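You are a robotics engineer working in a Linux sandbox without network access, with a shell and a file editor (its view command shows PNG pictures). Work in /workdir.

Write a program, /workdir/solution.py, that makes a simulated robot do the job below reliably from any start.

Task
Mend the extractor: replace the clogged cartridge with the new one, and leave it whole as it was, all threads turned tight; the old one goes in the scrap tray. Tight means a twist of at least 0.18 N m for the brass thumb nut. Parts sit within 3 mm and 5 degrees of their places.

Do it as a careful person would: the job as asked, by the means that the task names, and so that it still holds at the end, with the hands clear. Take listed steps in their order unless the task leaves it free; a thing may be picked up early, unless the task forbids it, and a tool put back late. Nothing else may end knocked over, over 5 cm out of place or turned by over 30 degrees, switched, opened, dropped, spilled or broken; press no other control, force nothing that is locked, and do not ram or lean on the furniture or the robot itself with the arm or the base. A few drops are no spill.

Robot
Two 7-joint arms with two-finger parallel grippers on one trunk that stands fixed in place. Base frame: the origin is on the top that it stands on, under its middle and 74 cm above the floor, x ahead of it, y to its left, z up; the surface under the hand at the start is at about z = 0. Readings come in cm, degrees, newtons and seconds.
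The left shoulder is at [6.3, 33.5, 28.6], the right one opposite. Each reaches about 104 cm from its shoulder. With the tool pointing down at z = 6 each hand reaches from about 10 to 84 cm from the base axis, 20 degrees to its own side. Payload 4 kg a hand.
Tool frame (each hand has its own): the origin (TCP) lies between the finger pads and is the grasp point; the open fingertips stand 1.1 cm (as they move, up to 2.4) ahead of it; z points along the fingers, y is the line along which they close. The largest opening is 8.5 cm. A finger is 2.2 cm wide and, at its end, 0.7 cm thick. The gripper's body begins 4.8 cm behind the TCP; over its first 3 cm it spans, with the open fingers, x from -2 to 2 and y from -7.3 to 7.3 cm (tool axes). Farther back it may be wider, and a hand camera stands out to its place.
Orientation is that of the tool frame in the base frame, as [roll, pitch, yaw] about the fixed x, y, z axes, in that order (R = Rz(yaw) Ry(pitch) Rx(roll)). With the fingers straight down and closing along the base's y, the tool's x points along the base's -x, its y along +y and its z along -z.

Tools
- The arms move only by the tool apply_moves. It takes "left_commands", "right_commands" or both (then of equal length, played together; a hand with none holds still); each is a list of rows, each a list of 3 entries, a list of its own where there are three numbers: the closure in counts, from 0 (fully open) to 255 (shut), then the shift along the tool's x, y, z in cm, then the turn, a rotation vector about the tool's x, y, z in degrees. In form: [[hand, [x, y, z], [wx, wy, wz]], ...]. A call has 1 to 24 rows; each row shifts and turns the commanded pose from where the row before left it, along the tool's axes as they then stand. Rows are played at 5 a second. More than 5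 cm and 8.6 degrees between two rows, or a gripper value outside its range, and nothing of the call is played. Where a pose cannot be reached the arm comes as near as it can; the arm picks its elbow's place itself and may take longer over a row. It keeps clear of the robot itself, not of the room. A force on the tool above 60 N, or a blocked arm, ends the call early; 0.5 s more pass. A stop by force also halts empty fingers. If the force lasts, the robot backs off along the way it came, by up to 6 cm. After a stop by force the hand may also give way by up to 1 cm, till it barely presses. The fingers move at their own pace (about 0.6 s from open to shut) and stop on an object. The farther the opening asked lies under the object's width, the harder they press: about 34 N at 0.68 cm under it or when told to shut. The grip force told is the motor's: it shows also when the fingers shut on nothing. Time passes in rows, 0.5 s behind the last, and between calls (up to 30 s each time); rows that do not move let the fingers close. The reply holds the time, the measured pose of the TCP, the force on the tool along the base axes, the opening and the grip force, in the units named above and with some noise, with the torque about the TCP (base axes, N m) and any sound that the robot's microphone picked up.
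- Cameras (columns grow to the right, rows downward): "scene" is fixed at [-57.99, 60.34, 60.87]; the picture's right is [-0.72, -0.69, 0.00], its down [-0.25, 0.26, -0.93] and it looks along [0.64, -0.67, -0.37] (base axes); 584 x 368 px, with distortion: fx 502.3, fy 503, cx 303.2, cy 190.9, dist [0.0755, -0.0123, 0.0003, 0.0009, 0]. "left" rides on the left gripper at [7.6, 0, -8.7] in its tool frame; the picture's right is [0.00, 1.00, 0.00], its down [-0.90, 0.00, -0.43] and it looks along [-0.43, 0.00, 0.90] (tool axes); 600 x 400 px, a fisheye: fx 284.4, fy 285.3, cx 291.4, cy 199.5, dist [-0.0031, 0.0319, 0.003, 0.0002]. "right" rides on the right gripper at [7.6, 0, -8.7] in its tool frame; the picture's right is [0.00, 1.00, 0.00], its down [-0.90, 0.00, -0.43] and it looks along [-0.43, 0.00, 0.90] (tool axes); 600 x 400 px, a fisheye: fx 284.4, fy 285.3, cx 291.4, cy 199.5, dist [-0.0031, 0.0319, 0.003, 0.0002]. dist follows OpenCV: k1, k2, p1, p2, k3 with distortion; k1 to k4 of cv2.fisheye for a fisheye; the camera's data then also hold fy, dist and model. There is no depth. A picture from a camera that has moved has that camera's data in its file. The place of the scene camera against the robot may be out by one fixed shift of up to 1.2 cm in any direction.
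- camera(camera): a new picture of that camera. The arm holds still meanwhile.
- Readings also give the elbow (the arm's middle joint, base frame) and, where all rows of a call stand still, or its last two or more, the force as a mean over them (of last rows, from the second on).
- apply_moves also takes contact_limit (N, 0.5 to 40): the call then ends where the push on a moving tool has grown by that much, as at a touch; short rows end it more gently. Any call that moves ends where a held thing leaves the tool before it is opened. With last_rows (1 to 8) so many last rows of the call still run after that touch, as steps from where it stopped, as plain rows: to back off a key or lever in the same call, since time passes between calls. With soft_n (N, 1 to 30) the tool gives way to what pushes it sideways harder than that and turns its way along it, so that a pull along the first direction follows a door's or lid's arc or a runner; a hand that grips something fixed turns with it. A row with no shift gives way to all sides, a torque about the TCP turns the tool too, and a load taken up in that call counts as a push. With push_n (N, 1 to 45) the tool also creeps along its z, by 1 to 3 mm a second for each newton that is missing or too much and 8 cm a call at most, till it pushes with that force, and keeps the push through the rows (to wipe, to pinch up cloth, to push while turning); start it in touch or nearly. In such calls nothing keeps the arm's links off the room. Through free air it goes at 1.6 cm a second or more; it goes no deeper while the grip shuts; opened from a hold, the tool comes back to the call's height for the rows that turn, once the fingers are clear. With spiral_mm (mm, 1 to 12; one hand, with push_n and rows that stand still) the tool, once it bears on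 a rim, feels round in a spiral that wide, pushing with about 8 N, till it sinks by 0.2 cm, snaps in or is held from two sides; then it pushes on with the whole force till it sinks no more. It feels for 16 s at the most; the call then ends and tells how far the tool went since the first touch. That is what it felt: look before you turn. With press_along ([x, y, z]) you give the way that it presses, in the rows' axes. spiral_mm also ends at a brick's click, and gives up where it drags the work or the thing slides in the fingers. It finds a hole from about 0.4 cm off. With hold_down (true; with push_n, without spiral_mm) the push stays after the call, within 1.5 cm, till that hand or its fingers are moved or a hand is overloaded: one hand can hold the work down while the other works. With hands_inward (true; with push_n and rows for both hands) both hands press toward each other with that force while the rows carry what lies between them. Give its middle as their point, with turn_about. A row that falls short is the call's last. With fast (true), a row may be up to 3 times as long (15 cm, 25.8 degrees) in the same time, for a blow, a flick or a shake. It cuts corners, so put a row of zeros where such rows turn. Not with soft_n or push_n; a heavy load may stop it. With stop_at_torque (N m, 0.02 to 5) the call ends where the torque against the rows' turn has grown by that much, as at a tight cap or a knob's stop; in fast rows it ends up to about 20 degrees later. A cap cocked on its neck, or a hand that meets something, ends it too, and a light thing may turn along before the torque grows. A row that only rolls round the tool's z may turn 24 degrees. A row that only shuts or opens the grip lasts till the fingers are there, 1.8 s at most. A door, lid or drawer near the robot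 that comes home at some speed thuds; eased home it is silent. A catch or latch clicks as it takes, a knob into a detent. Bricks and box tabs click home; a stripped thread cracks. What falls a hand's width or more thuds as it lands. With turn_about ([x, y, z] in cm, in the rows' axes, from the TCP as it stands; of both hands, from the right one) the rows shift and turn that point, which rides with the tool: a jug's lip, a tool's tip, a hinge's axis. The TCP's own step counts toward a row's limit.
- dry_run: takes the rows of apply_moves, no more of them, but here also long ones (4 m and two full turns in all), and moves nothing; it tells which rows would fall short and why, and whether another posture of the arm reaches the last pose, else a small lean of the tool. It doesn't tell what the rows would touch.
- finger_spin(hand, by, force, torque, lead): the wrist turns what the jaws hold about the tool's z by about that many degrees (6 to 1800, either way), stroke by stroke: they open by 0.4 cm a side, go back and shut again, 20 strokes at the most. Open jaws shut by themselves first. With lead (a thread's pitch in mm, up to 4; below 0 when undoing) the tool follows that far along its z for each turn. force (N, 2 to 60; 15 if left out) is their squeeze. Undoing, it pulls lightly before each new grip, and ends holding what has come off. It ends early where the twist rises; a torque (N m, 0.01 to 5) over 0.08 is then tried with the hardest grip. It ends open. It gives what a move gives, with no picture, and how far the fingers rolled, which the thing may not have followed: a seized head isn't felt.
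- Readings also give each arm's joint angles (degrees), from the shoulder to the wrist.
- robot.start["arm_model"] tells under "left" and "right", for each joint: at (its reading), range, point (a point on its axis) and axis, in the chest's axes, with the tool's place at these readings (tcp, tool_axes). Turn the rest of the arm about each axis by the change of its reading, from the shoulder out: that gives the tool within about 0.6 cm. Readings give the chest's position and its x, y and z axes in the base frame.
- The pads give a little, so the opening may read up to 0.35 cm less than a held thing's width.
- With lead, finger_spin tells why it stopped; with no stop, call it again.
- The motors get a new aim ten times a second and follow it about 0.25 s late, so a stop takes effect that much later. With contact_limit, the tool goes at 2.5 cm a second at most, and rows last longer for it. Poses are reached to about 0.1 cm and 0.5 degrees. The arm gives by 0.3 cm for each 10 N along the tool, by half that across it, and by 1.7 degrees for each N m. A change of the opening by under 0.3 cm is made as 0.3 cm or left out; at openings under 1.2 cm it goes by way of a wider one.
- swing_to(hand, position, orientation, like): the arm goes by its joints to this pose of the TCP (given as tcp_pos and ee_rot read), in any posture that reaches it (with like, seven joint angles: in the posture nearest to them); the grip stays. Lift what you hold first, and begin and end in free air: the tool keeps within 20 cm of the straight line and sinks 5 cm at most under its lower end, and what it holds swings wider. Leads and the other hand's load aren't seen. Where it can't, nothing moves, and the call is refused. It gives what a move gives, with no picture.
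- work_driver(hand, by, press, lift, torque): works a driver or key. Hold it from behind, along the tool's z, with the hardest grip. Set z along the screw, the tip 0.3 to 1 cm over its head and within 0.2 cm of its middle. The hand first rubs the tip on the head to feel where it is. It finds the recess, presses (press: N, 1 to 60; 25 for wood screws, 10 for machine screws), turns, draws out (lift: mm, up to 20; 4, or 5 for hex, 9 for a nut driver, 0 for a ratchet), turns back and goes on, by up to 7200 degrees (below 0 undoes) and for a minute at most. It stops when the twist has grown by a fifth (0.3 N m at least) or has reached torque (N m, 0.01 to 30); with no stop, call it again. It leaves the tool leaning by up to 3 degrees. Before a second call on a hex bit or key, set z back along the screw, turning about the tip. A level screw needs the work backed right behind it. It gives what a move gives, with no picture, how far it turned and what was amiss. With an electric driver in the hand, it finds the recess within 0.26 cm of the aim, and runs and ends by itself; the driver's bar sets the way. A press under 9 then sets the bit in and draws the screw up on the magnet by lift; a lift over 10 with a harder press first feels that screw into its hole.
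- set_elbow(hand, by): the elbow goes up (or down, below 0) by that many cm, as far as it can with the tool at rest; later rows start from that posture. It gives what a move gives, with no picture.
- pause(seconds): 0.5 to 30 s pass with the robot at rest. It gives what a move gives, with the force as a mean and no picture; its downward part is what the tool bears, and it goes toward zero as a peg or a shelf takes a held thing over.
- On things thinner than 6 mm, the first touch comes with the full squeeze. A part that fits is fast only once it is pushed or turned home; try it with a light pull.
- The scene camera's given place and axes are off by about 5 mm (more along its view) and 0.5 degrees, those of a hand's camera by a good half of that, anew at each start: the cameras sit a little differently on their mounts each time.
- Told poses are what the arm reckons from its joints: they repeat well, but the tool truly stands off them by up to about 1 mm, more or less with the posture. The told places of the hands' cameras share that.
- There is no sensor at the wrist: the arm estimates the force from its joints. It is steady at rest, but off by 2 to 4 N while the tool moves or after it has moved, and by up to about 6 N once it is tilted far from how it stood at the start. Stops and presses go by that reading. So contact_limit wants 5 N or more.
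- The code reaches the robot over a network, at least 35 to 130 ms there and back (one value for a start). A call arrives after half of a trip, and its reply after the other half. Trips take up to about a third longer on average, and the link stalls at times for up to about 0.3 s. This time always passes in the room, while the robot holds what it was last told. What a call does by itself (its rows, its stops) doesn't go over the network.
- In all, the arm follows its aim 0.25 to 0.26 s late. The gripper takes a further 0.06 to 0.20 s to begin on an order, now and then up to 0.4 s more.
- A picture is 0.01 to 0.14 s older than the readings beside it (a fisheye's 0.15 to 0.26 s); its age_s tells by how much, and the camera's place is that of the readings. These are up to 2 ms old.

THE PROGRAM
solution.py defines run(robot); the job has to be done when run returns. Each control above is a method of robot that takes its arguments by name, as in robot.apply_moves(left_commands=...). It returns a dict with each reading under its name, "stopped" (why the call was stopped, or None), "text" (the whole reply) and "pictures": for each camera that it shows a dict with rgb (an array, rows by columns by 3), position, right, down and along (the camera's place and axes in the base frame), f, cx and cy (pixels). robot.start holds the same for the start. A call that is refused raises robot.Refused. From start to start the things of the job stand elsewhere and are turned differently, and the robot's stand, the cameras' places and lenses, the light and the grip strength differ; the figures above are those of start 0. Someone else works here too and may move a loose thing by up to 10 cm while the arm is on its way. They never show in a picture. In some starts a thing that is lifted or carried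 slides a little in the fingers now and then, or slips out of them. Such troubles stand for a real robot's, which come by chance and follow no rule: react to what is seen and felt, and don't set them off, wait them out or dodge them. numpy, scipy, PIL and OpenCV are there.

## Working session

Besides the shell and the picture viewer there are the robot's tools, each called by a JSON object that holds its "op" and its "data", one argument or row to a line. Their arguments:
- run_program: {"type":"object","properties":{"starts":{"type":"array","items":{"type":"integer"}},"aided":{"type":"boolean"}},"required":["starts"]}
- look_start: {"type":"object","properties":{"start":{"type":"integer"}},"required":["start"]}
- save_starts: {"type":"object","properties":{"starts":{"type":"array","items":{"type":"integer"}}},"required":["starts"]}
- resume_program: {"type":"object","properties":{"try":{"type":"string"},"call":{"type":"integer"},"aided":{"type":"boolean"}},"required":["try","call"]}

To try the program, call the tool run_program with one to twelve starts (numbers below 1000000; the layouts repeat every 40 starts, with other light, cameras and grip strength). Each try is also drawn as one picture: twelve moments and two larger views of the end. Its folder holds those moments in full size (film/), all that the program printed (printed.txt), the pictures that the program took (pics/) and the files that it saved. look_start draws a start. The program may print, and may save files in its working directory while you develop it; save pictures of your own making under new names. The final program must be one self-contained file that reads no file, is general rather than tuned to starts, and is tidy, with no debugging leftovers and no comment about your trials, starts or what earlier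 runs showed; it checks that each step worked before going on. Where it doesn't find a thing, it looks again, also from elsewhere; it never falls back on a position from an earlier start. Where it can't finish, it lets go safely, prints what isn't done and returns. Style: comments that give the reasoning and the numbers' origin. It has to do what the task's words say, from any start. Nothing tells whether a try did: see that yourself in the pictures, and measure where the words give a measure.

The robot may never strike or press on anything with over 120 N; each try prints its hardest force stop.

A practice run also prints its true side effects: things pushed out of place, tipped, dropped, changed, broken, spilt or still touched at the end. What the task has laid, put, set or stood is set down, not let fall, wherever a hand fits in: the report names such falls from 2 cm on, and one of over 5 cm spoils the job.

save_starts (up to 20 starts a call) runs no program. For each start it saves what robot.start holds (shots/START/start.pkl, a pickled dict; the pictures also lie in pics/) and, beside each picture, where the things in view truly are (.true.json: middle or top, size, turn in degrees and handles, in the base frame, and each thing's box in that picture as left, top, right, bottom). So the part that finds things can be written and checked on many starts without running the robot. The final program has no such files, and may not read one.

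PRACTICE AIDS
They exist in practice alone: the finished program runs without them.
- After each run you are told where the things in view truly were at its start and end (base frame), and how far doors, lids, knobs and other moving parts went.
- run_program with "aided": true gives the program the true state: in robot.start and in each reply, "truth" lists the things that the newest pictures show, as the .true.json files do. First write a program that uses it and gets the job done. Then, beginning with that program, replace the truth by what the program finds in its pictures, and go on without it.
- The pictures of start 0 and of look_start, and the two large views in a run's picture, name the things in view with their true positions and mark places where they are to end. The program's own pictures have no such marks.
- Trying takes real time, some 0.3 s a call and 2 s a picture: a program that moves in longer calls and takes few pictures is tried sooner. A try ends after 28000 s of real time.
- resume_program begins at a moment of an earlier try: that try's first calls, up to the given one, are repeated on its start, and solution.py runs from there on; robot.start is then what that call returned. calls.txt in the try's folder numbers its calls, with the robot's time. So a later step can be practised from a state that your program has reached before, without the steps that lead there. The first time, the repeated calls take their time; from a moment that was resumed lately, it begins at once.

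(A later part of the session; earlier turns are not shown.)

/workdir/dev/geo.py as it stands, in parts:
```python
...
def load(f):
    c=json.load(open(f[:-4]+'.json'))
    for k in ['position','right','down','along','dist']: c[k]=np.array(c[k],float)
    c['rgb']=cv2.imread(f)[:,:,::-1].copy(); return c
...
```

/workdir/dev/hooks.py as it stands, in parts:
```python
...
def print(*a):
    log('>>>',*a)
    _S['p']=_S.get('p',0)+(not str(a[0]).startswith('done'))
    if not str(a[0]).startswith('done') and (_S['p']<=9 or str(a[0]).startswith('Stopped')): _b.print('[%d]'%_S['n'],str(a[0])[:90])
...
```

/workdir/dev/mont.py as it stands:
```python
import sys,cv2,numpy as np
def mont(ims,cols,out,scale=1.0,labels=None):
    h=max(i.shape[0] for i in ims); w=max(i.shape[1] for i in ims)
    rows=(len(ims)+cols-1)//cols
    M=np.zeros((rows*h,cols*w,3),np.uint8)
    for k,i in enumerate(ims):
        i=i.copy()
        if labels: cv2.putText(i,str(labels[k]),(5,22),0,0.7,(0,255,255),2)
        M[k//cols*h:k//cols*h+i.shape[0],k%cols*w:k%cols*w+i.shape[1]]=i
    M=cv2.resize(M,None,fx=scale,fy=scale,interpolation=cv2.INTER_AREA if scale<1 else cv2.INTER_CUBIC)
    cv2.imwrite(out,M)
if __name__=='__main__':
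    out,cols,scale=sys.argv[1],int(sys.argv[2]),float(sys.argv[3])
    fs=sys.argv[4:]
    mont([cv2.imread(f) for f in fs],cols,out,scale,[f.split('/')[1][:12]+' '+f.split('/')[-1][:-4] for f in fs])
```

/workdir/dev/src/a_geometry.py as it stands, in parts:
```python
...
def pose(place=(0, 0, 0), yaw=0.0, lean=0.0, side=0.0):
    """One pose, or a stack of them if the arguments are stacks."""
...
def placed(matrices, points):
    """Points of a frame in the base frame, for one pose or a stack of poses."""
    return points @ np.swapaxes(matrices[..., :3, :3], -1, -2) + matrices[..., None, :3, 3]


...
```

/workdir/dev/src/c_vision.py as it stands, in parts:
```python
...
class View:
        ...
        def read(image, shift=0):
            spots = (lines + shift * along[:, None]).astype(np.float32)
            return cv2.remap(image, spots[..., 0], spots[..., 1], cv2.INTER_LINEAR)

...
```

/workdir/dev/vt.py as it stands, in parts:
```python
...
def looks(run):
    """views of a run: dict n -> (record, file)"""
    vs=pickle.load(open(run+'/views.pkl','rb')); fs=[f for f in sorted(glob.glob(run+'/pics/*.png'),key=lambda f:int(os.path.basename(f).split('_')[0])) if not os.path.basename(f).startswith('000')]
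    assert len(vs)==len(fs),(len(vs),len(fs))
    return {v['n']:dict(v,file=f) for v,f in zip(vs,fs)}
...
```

```bash
cd /workdir && ls; ls runs | tail -12; ls runs/023_start25 runs/023_start25/film | head -40; cat dev/vt.py; ls shots | head -50 | tr '\n' ' '; python3 -c "
import json,glob
d=json.load(open(glob.glob('shots/25/pics/*scene*.true.json')[0])) if glob.glob('shots/25/pics/*scene*.true.json') else None
print(d)
" | cut -c1-2500
```

```text
__pycache__
dev
pics
runs
shots
solution.py
start0
019_start4
020_start4
021_start4
022_start4
023_start0
023_start2
023_start25
023_start3
023_start4
023_start5
023_start7
023_start9
runs/023_start25:
bare.pkl
calls.txt
film
film.png
log.txt
map.png
pics
printed.txt
solution.py
views.pkl

runs/023_start25/film:
00_0s.png
01_52s.png
02_101s.png
03_183s.png
04_294s.png
05_458s.png
06_664s.png
07_818s.png
08_1011s.png
09_1312s.png
10_1621s.png
11_1951s.png
# offline helpers
import sys,glob,json,pickle,time,os; sys.path.insert(0,'dev')
exec(''.join(open(f).read() for f in sorted(glob.glob('dev/src/[abc]_*.py'))))
from mont import mont
np.set_printoptions(suppress=True,precision=2,linewidth=200)
class H:
    def __init__(s,opening=8.5): s.opening=opening; s.mount=np.eye(4)
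def pic(f):
    c=json.load(open(f[:-4]+'.json')); c['rgb']=cv2.imread(f)[:,:,::-1].copy(); return c
def V(f,hand,opening=None):
    if opening is not None: hand.opening=opening
    return View(pic(f),hand)
def show(T): return np.r_[T[:3,3],angles(T)]
def overlay(view,items,things=(),scale=2,reach=3):
    im=view.rgb[:,:,::-1].astype(np.uint8).copy(); 
    im=cv2.resize(im,None,fx=scale,fy=scale,interpolation=cv2.INTER_CUBIC)
    cs,_=cv2.findContours(view.clear.astype(np.uint8),cv2.RETR_LIST,cv2.CHAIN_APPROX_NONE)
    cv2.drawContours(im,[c*scale for c in cs],-1,(255,255,0),1)
    for shape,T in items:
        if not shape.walls:
            for p in view.project(placed(T,shape.points)): cv2.circle(im,tuple(((p+.5)*scale).astype(int).tolist()),1,(255,0,255),-1)
            continue
        loc,px,ac,ok=find_edges(shape,view,T,reach,things); pr=view.project(placed(T,loc))
        for p,q,a,o in zip(pr,px,ac,ok):
            d=((q-p)*a).sum(); P=tuple(((p+.5)*scale).astype(int).tolist())
            cv2.circle(im,P,1,(0,255,0) if o and abs(d)<1 else (0,0,255),-1)
            if o: cv2.line(im,P,tuple(((p+.5+a*d*8)*scale).astype(int).tolist()),(255,0,255),1)
    return im
SH={'first nut':NUT,'second nut':NUT,'grille':GRILLE,'prefilter':PREFILTER,'old cartridge':OLD_CARTRIDGE,'new cartridge':NEW_CARTRIDGE,'scrap tray':TRAY}
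def looks(run):
    """views of a run: dict n -> (record, file)"""
    vs=pickle.load(open(run+'/views.pkl','rb')); fs=[f for f in sorted(glob.glob(run+'/pics/*.png'),key=lambda f:int(os.path.basename(f).split('_')[0])) if not os.path.basename(f).startswith('000')]
    assert len(vs)==len(fs),(len(vs),len(fs))
    return {v['n']:dict(v,file=f) for v,f in zip(vs,fs)}
def LV(rec):
    h=H(rec['opening']); h.mount=rec['mount'].copy(); h.frame=rec['frame']; return V(rec['file'],h)
def hid(rec,but=None):
    P=rec['poses']; return [(HOUSING,P['extractor'])]+[(SH[k],P[k]) for k in SH if k!=but and k!=rec['load'] and P[k] is not None]
0 1 10 11 12 13 14 15 16 17 18 19 2 20 21 22 23 24 25 26 27 28 29 3 30 31 32 33 34 35 36 37 38 39 4 5 6 7 8 9 {'time_s': 0.0, 'things': [{'name': 'new cartridge', 'centre': [17.9, -11.7, 1.5], 'size': [12.0, 12.0, 3.0], 'yaw': -20.0, 'tilt': 0, 'foot_top_z': [0.0, 3.0], 'box': [243, 234, 284, 261]}, {'name': 'blue prefilter', 'centre': [25.0, -30.0, 4.5], 'size': [12.0, 12.0, 2.2], 'yaw': -90.0, 'tilt': 0, 'foot_top_z': [3.4, 5.6]}, {'name': 'black grille', 'centre': [25.0, -30.0, 6.9], 'size': [21.0, 14.4, 2.3], 'yaw': -90.0, 'tilt': 0, 'foot_top_z': [5.7, 8.0], 'box': [267, 204, 316, 222]}, {'name': 'brass thumb nut', 'centre': [25.0, -20.8, 7.0], 'size': [2.7, 2.7, 1.5], 'yaw': -90.0, 'tilt': 0, 'foot_top_z': [6.2, 7.7], 'box': [266, 213, 271, 220]}, {'name': 'brass thumb nut', 'centre': [25.0, -39.2, 7.0], 'size': [2.7, 2.7, 1.5], 'yaw': -90.0, 'tilt': 0, 'foot_top_z': [6.2, 7.7], 'box': [308, 200, 316, 206]}, {'name': 'scrap tray', 'top': [21.8, -58.4, 0.4], 'size': [16.4, 16.4], 'yaw': -103.0}, {'name': 'blue paint jar', 'centre': [63.0, -61.0, 5.1], 'size': [8.2, 8.2, 10.2], 'yaw': -106.0, 'tilt': 0, 'foot_top_z': [0.0, 10.2], 'box': [277,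 160, 296, 187]}, {'name': 'red paint jar', 'centre': [45.0, 6.0, 5.1], 'size': [8.2, 8.2, 10.2], 'yaw': -74.0, 'tilt': 0, 'foot_top_z': [0.0, 10.2], 'box': [156, 207, 179, 247]}, {'name': 'scrap tray', 'centre': [21.8, -58.4, 1.5], 'size': [17.0, 17.0, 3.0], 'yaw': -103.0, 'tilt': 0, 'foot_top_z': [0.0, 3.0], 'box': [325, 193, 387, 220]}, {'name': 'orange paint jar', 'centre': [63.0, 3.0, 5.1], 'size': [8.2, 8.2, 10.2], 'yaw': -110.0, 'tilt': 0, 'foot_top_z': [0.0, 10.2], 'box': [152, 193, 158, 209]}, {'name': 'leaflet', 'centre': [52.0, -29.6, 13.3], 'size': [42.0, 19.3, 26.5], 'yaw': -70.0, 'tilt': 0, 'foot_top_z': [0.0, 26.5], 'box': [185, 127, 292, 234]}, {'name': 'dried pour', 'centre': [54.0, -82.0, 0.9], 'size': [20.0, 25.0, 1.8], 'yaw': -93.0, 'tilt': 0, 'foot_top_z': [0.0, 1.8], 'box': [300, 167, 371, 185]}, {'name': 'green paint jar', 'centre': [33.0, -90.0, 5.1], 'size': [8.2, 8.2, 10.2], 'yaw': -79.0, 'tilt': 0, 'foot_top_z': [0.0, 10.2], 'box': [375, 160, 395, 188]}]}
```

```bash
cd /workdir && cat > dev/lay2.py <<'E'
import json,glob,numpy as np,cv2,pickle
def things(s):
    seen={}
    for f in glob.glob(f'shots/{s%40}/pics/*.true.json'):
        for t in json.load(open(f))['things']:
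            if 'centre' in t: seen[(t['name'],round(t['centre'][0]),round(t['centre'][1]))]=t
    return list(seen.values())
if __name__=='__main__':
    tiles=[]
    names=set()
    for s in range(40):
        im=np.full((200,360,3),255,np.uint8)
        P=lambda x,y:(int((90-y)*2),int((90-x)*2))
        for t in things(s):
            names.add((t['name'],tuple(t['size']),t['tilt']))
            c=np.array(t['centre'][:2]); a=np.radians(t['yaw']); R=np.array([[np.cos(a),-np.sin(a)],[np.sin(a),np.cos(a)]]); h=np.array(t['size'][:2])/2
            col={'leaflet':(0,0,0),'scrap tray':(0,0,255),'new cartridge':(0,160,0),'black grille':(255,0,0)}.get(t['name'],(128,128,128))
            if 'jar' in t['name'] or 'cartridge' in t['name']: cv2.circle(im,P(*c),int(h[0]*2),col,1)
            elif 'nut' in t['name'] or 'prefil' in t['name']: pass
            else: cv2.polylines(im,[np.array([P(*(c+R@(h*k))) for k in ((1,1),(1,-1),(-1,-1),(-1,1))])],True,col,1)
        for p in ((0,0),(6,33),(6,-33)): cv2.circle(im,P(*p),6,(0,0,0),-1)
        cv2.putText(im,str(s),(4,14),0,.5,(0,0,255)); im[-1]=0; im[:,-1]=0; tiles.append(im)
    cv2.imwrite('/tmp/lay.png',np.vstack([np.hstack(tiles[i:i+5]) for i in range(0,40,5)]))
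    print(sorted(names))
E
python3 dev/lay2.py; python3 -c "
import cv2
im=cv2.imread('runs/023_start25/film/05_458s.png'); print(im.shape)"
```

```text
[('black grille', (21.0, 14.4, 2.3), 0), ('blue paint jar', (8.2, 8.2, 10.2), 0), ('blue prefilter', (12.0, 12.0, 2.2), 0), ('brass thumb nut', (2.7, 2.7, 1.5), 0), ('dried pour', (20.0, 25.0, 1.8), 0), ('green paint jar', (8.2, 8.2, 10.2), 0), ('leaflet', (42.0, 19.3, 26.5), 0), ('new cartridge', (12.0, 12.0, 3.0), 0), ('orange paint jar', (8.2, 8.2, 10.2), 0), ('purple paint jar', (8.2, 8.2, 10.2), 0), ('red paint jar', (8.2, 8.2, 10.2), 0), ('scrap tray', (17.0, 17.0, 3.0), 0), ('yellow paint jar', (8.2, 8.2, 10.2), 0)]
(400, 640, 3)
```

View /tmp/lay.png

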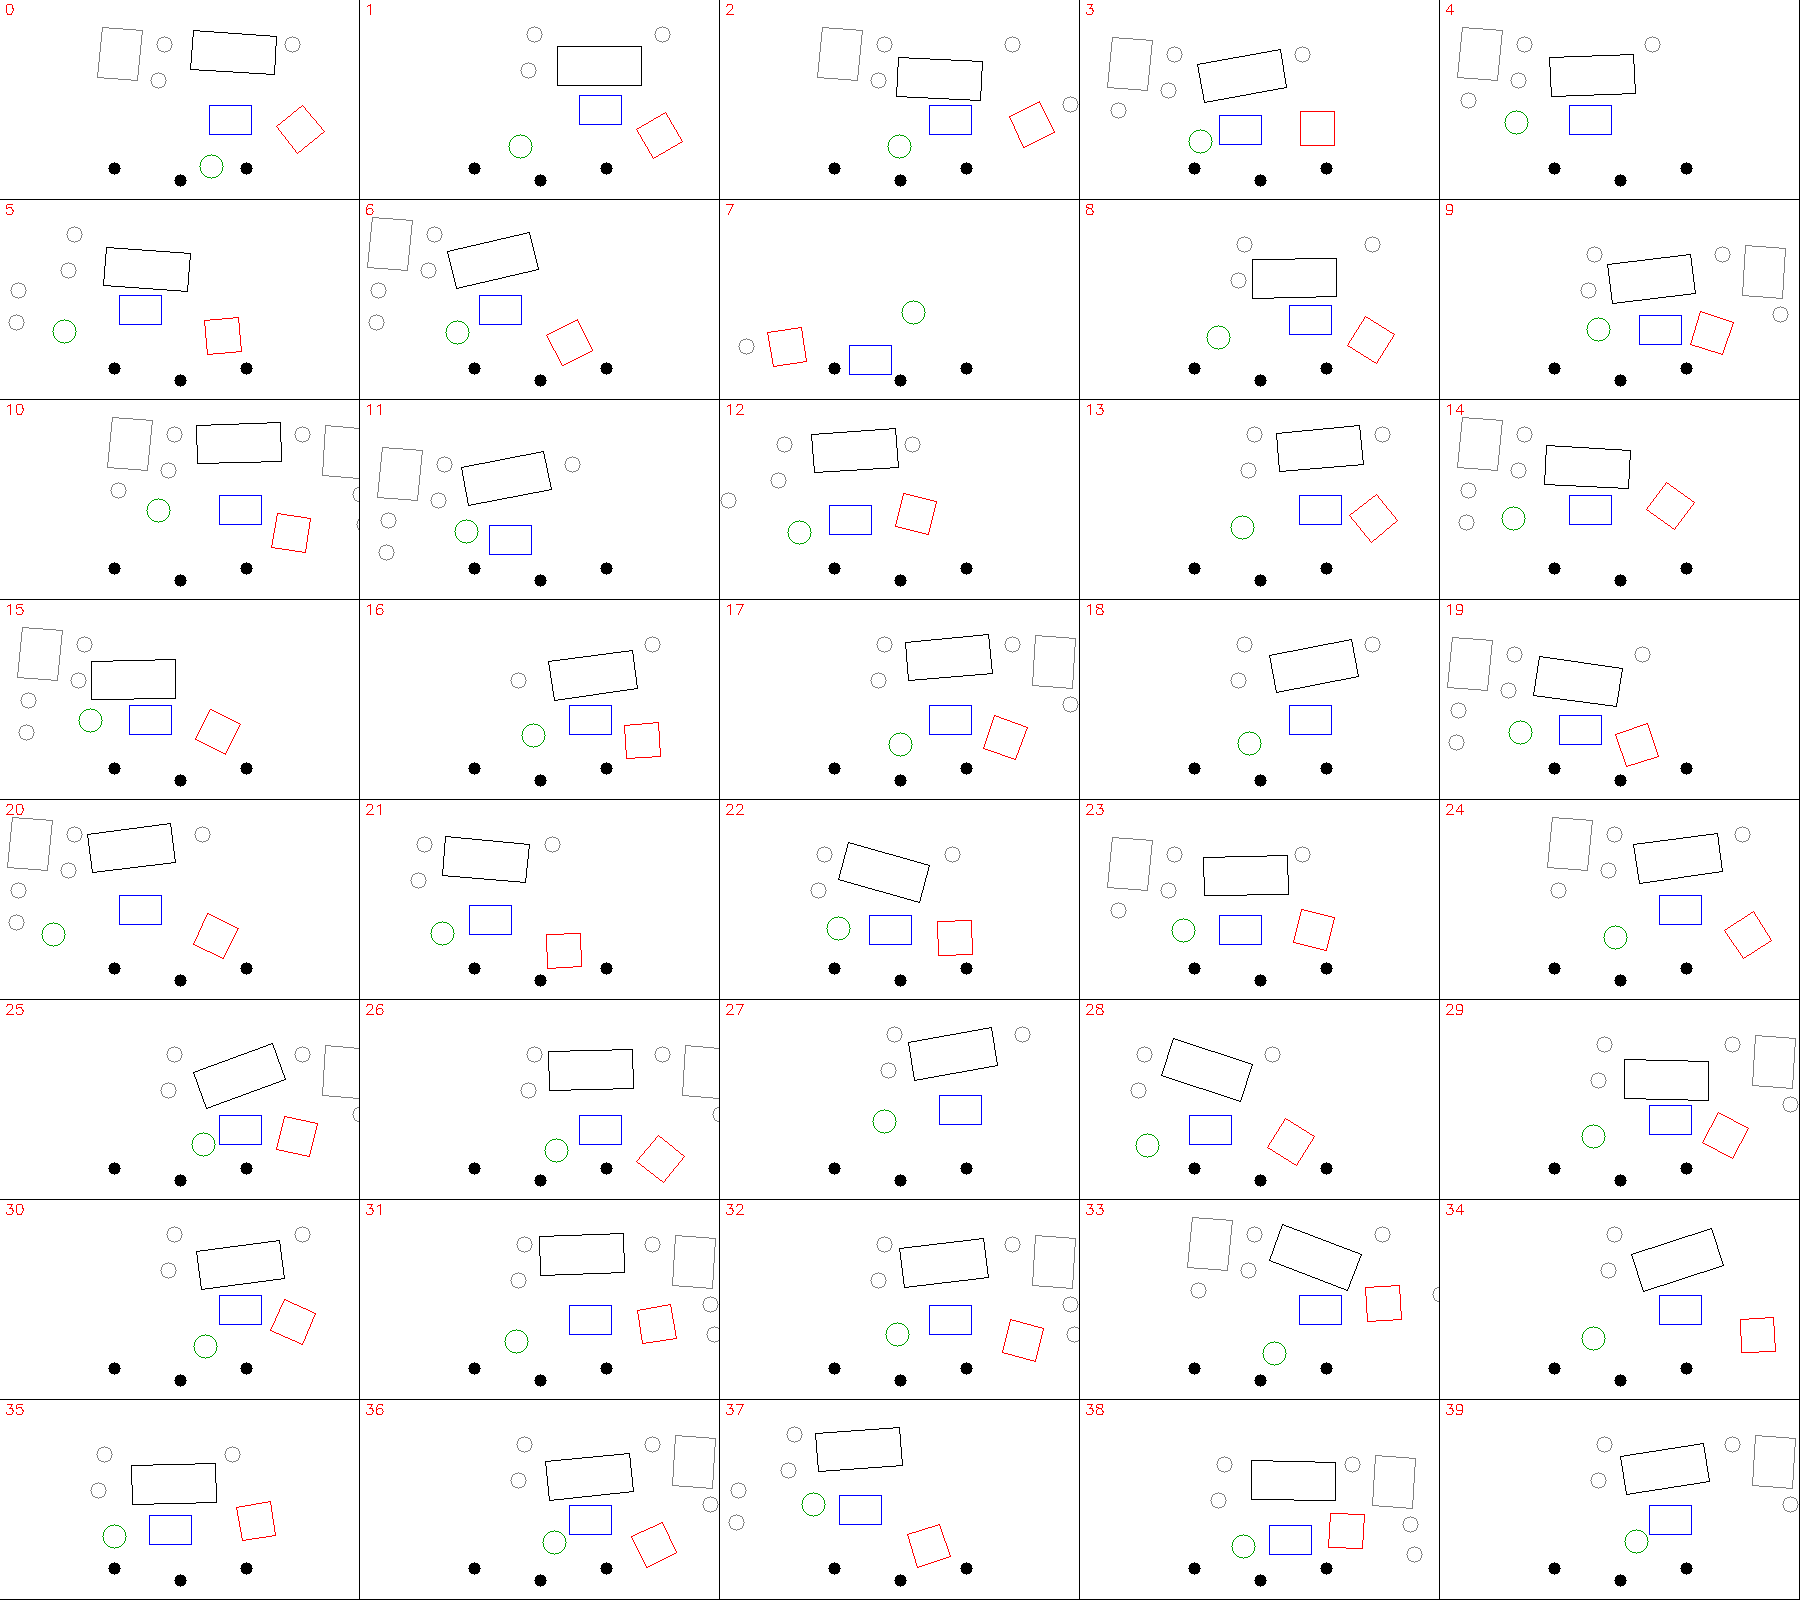

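```bash
cd /workdir && cat dev/mont.py; python3 - <<'E'
exec(open('dev/vt.py').read())
L=looks('runs/023_start25'); ns=list(L)[:6]
ims=[cv2.imread(L[n]['file']) for n in ns]
cv2.imwrite('/tmp/o.png',np.vstack([np.hstack(ims[:3]),np.hstack(ims[3:])]))
fs=sorted(glob.glob('runs/023_start25/film/*'))
cv2.imwrite('/tmp/p.png',np.vstack([np.hstack([cv2.imread(f) for f in fs[3:6]]),np.hstack([cv2.imread(f) for f in fs[6:9]])]))
E
```

```text
import sys,cv2,numpy as np
def mont(ims,cols,out,scale=1.0,labels=None):
    h=max(i.shape[0] for i in ims); w=max(i.shape[1] for i in ims)
    rows=(len(ims)+cols-1)//cols
    M=np.zeros((rows*h,cols*w,3),np.uint8)
    for k,i in enumerate(ims):
        i=i.copy()
        if labels: cv2.putText(i,str(labels[k]),(5,22),0,0.7,(0,255,255),2)
        M[k//cols*h:k//cols*h+i.shape[0],k%cols*w:k%cols*w+i.shape[1]]=i
    M=cv2.resize(M,None,fx=scale,fy=scale,interpolation=cv2.INTER_AREA if scale<1 else cv2.INTER_CUBIC)
    cv2.imwrite(out,M)
if __name__=='__main__':
    out,cols,scale=sys.argv[1],int(sys.argv[2]),float(sys.argv[3])
    fs=sys.argv[4:]
    mont([cv2.imread(f) for f in fs],cols,out,scale,[f.split('/')[1][:12]+' '+f.split('/')[-1][:-4] for f in fs])
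```

View /tmp/o.png

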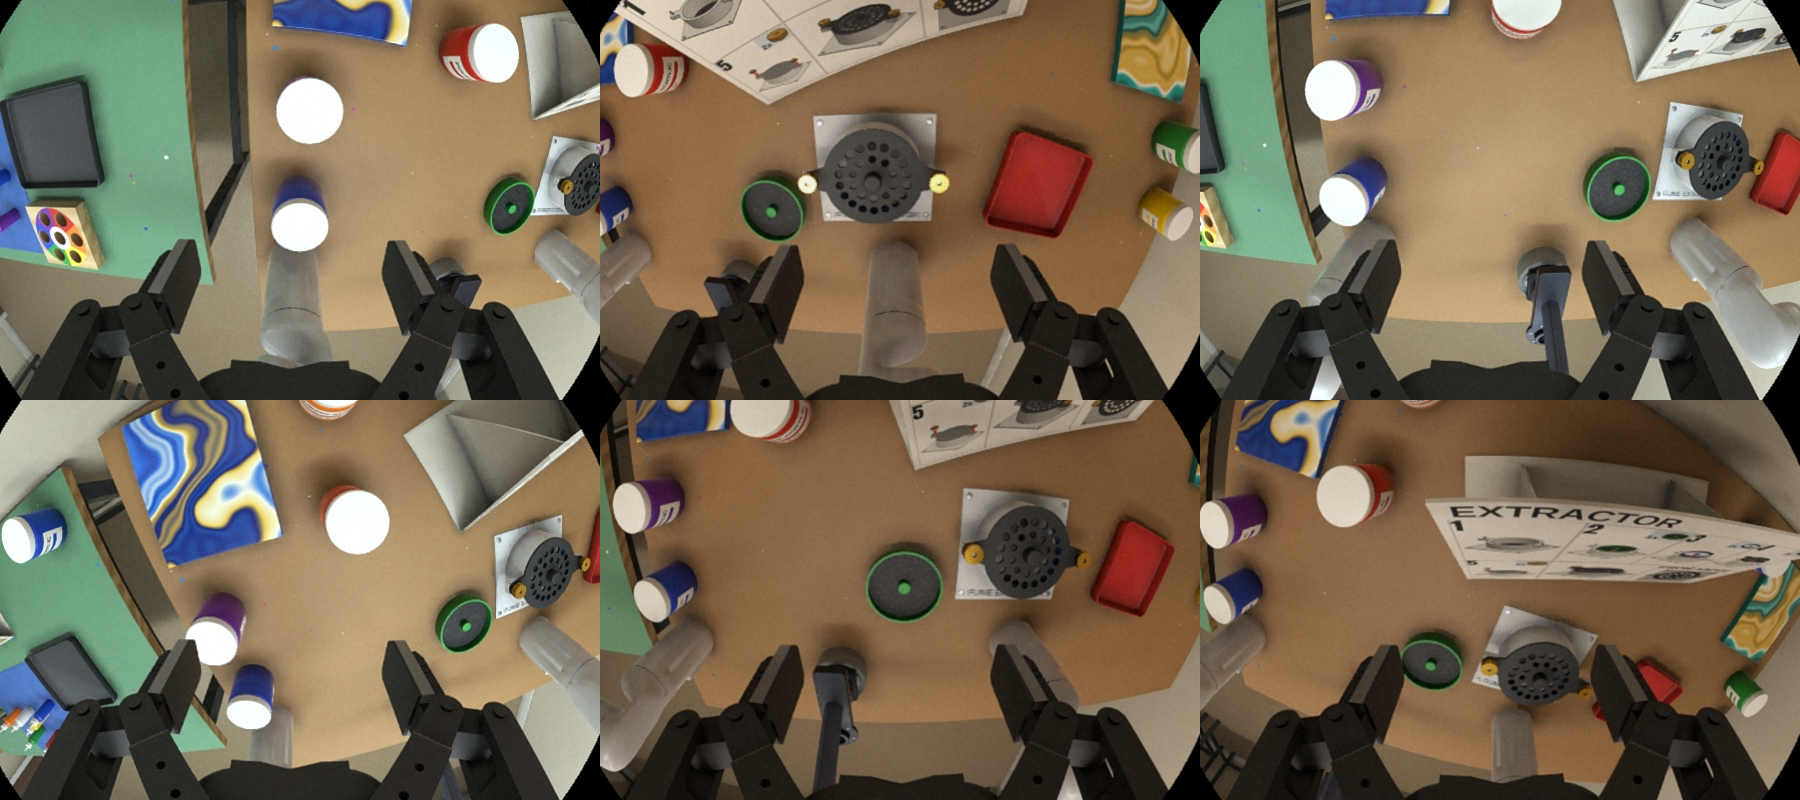

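View /tmp/p.png

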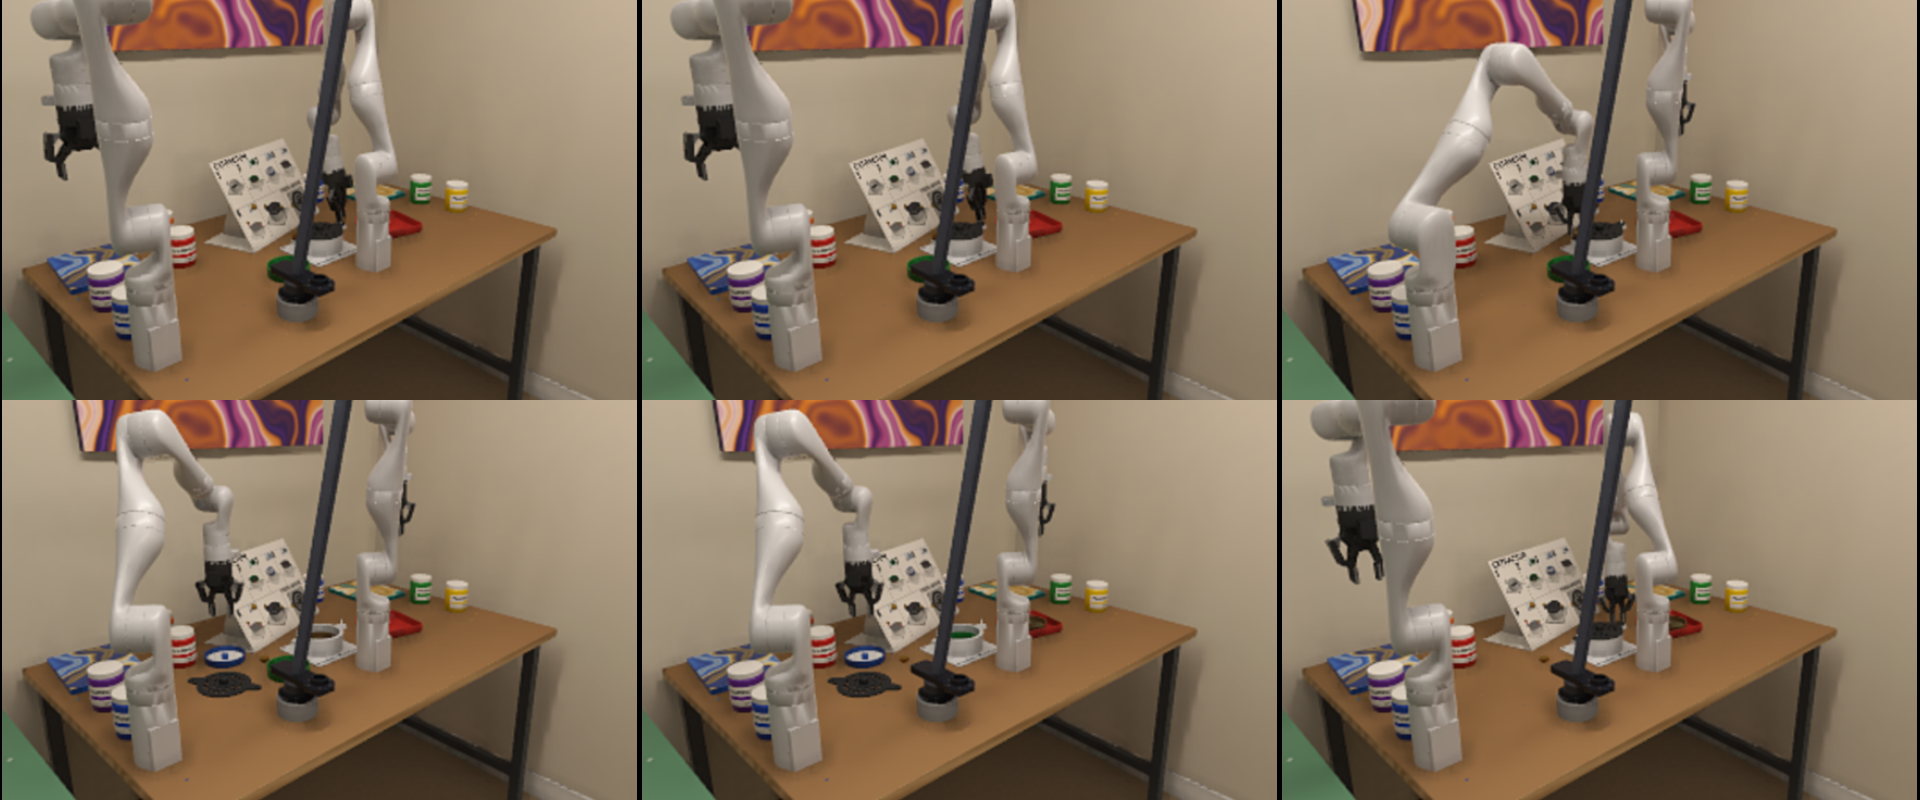

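```bash
cd /workdir && python3 - <<'E'
import pickle,numpy as np,cv2,glob
exec(open('dev/vt.py').read())
tiles=[]
for s in (3,11,20,33):
    st=pickle.load(open(f'shots/{s}/start.pkl','rb')); p=st['pictures']['scene']
    R=np.array([p['right'],p['down'],p['along']]); K=np.array([[p['f'],0,p['cx']],[0,p['fy'],p['cy']],[0,0,1]])
    r,pi,y=st['left_ee_rot']; F=pose(st['left_tcp_pos'],y,pi,r-180)
    pts=np.array([(x,0,z) for x in (0,7.6,9.6,11.6) for z in (0,6.5,8.7,12)],float)
    q=cv2.projectPoints((placed(F,pts)-p['position'])@R.T,np.zeros(3),np.zeros(3),K,np.array(p['dist'],float))[0][:,0]
    c=q[6].astype(int); im=np.pad(p['rgb'][:,:,::-1],((60,60),(60,60),(0,0)))[c[1]+10:c[1]+110,c[0]+20:c[0]+110]
    im=cv2.resize(im,None,fx=5,fy=5,interpolation=cv2.INTER_CUBIC)
    for a in q: cv2.circle(im,tuple(((a-c+(40,50)+.5)*5).astype(int).tolist()),2,(0,0,255),-1)
    tiles.append(im); print(st['left_tcp_pos'],st['left_ee_rot'],p['position'])
cv2.imwrite('/tmp/o.png',np.hstack(tiles))
E
```

```text
Traceback (most recent call last):
  File "<stdin>", line 11, in <module>
cv2.error: OpenCV(4.12.0) /io/opencv/modules/imgproc/src/resize.cpp:4208: error: (-215:Assertion failed) !ssize.empty() in function 'resize'
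```

View /tmp/o.png

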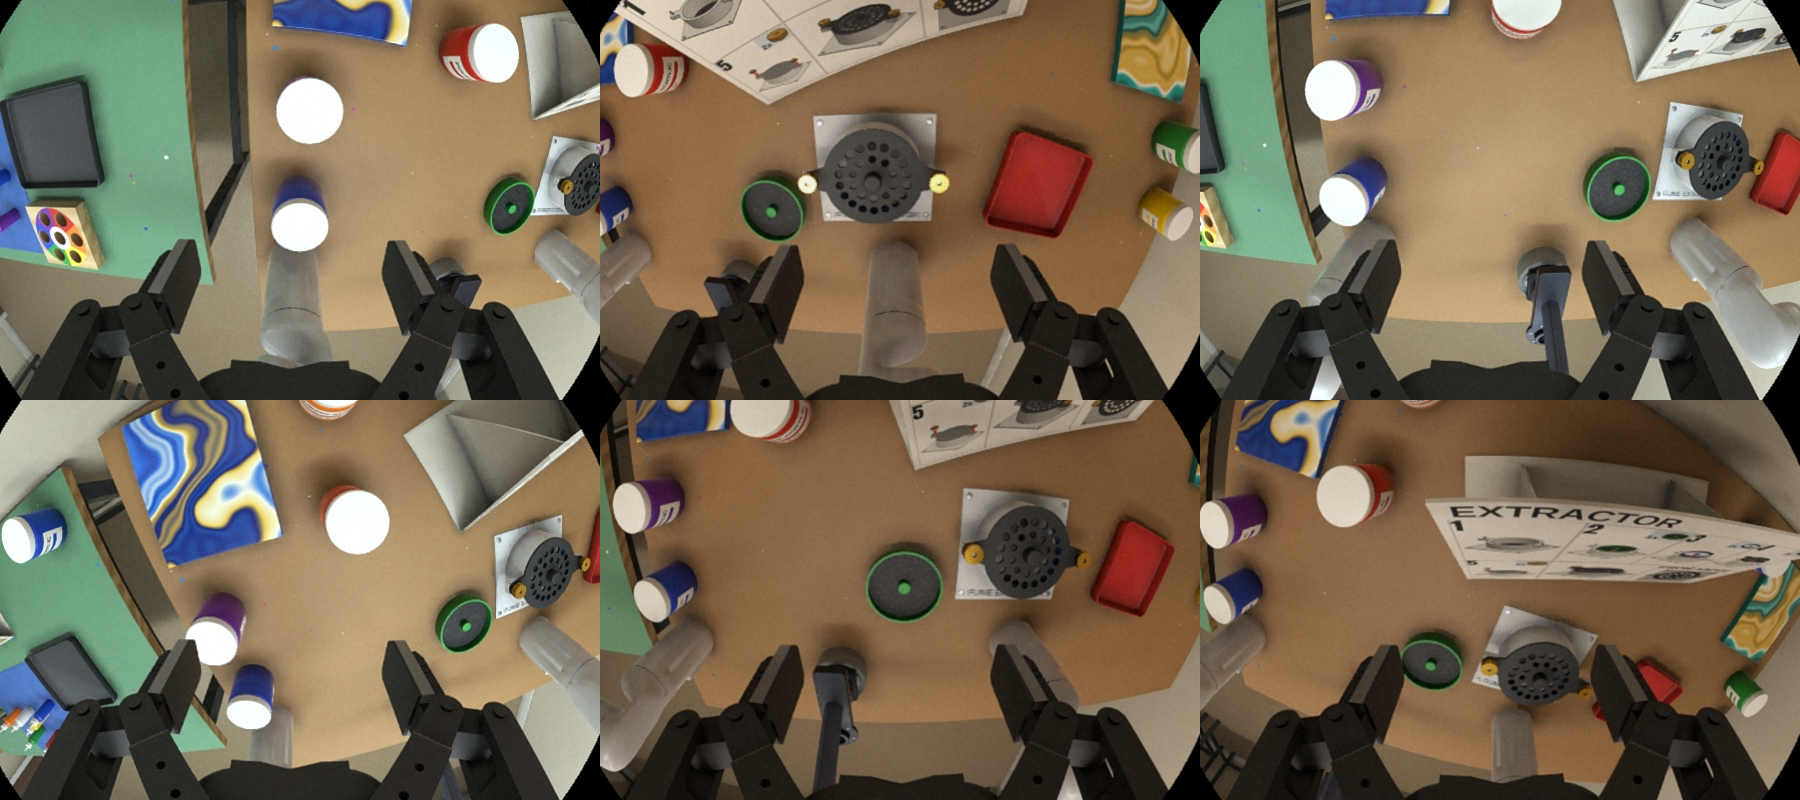

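```bash
cd /workdir && python3 - <<'E'
import pickle,numpy as np,cv2,glob
exec(open('dev/vt.py').read())
tiles=[]
for s in range(40):
  for hn in ('left','right'):
    st=pickle.load(open(f'shots/{s}/start.pkl','rb')); p=st['pictures']['scene']
    R=np.array([p['right'],p['down'],p['along']]); K=np.array([[p['f'],0,p['cx']],[0,p['fy'],p['cy']],[0,0,1]])
    r,pi,y=st[hn+'_ee_rot']; F=pose(st[hn+'_tcp_pos'],y,pi,r-180)
    pts=np.array([(x,0,z) for x in (0,7.6,9.6,11.6) for z in (0,6.5,8.7,12)],float)
    q=cv2.projectPoints((placed(F,pts)-p['position'])@R.T,np.zeros(3),np.zeros(3),K,np.array(p['dist'],float))[0][:,0]
    c=q[6].astype(int)
    if not(45<c[0]<p['rgb'].shape[1]-45 and 45<c[1]<p['rgb'].shape[0]-45): continue
    im=p['rgb'][:,:,::-1][c[1]-40:c[1]+40,c[0]-40:c[0]+40]
    im=cv2.resize(im,None,fx=5,fy=5,interpolation=cv2.INTER_CUBIC)
    for a in q: cv2.circle(im,tuple(((a-c+(40,40)+.5)*5).astype(int).tolist()),2,(0,0,255),-1)
    tiles.append((np.linalg.norm(q[2]-q[14]),s,im))
tiles.sort(key=lambda t:-t[0]); print([(round(t[0]),t[1]) for t in tiles[:4]])
cv2.imwrite('/tmp/o.png',np.hstack([t[2] for t in tiles[:4]]))
E
```

```text
[(94, 19), (79, 7), (76, 37), (72, 3)]
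```

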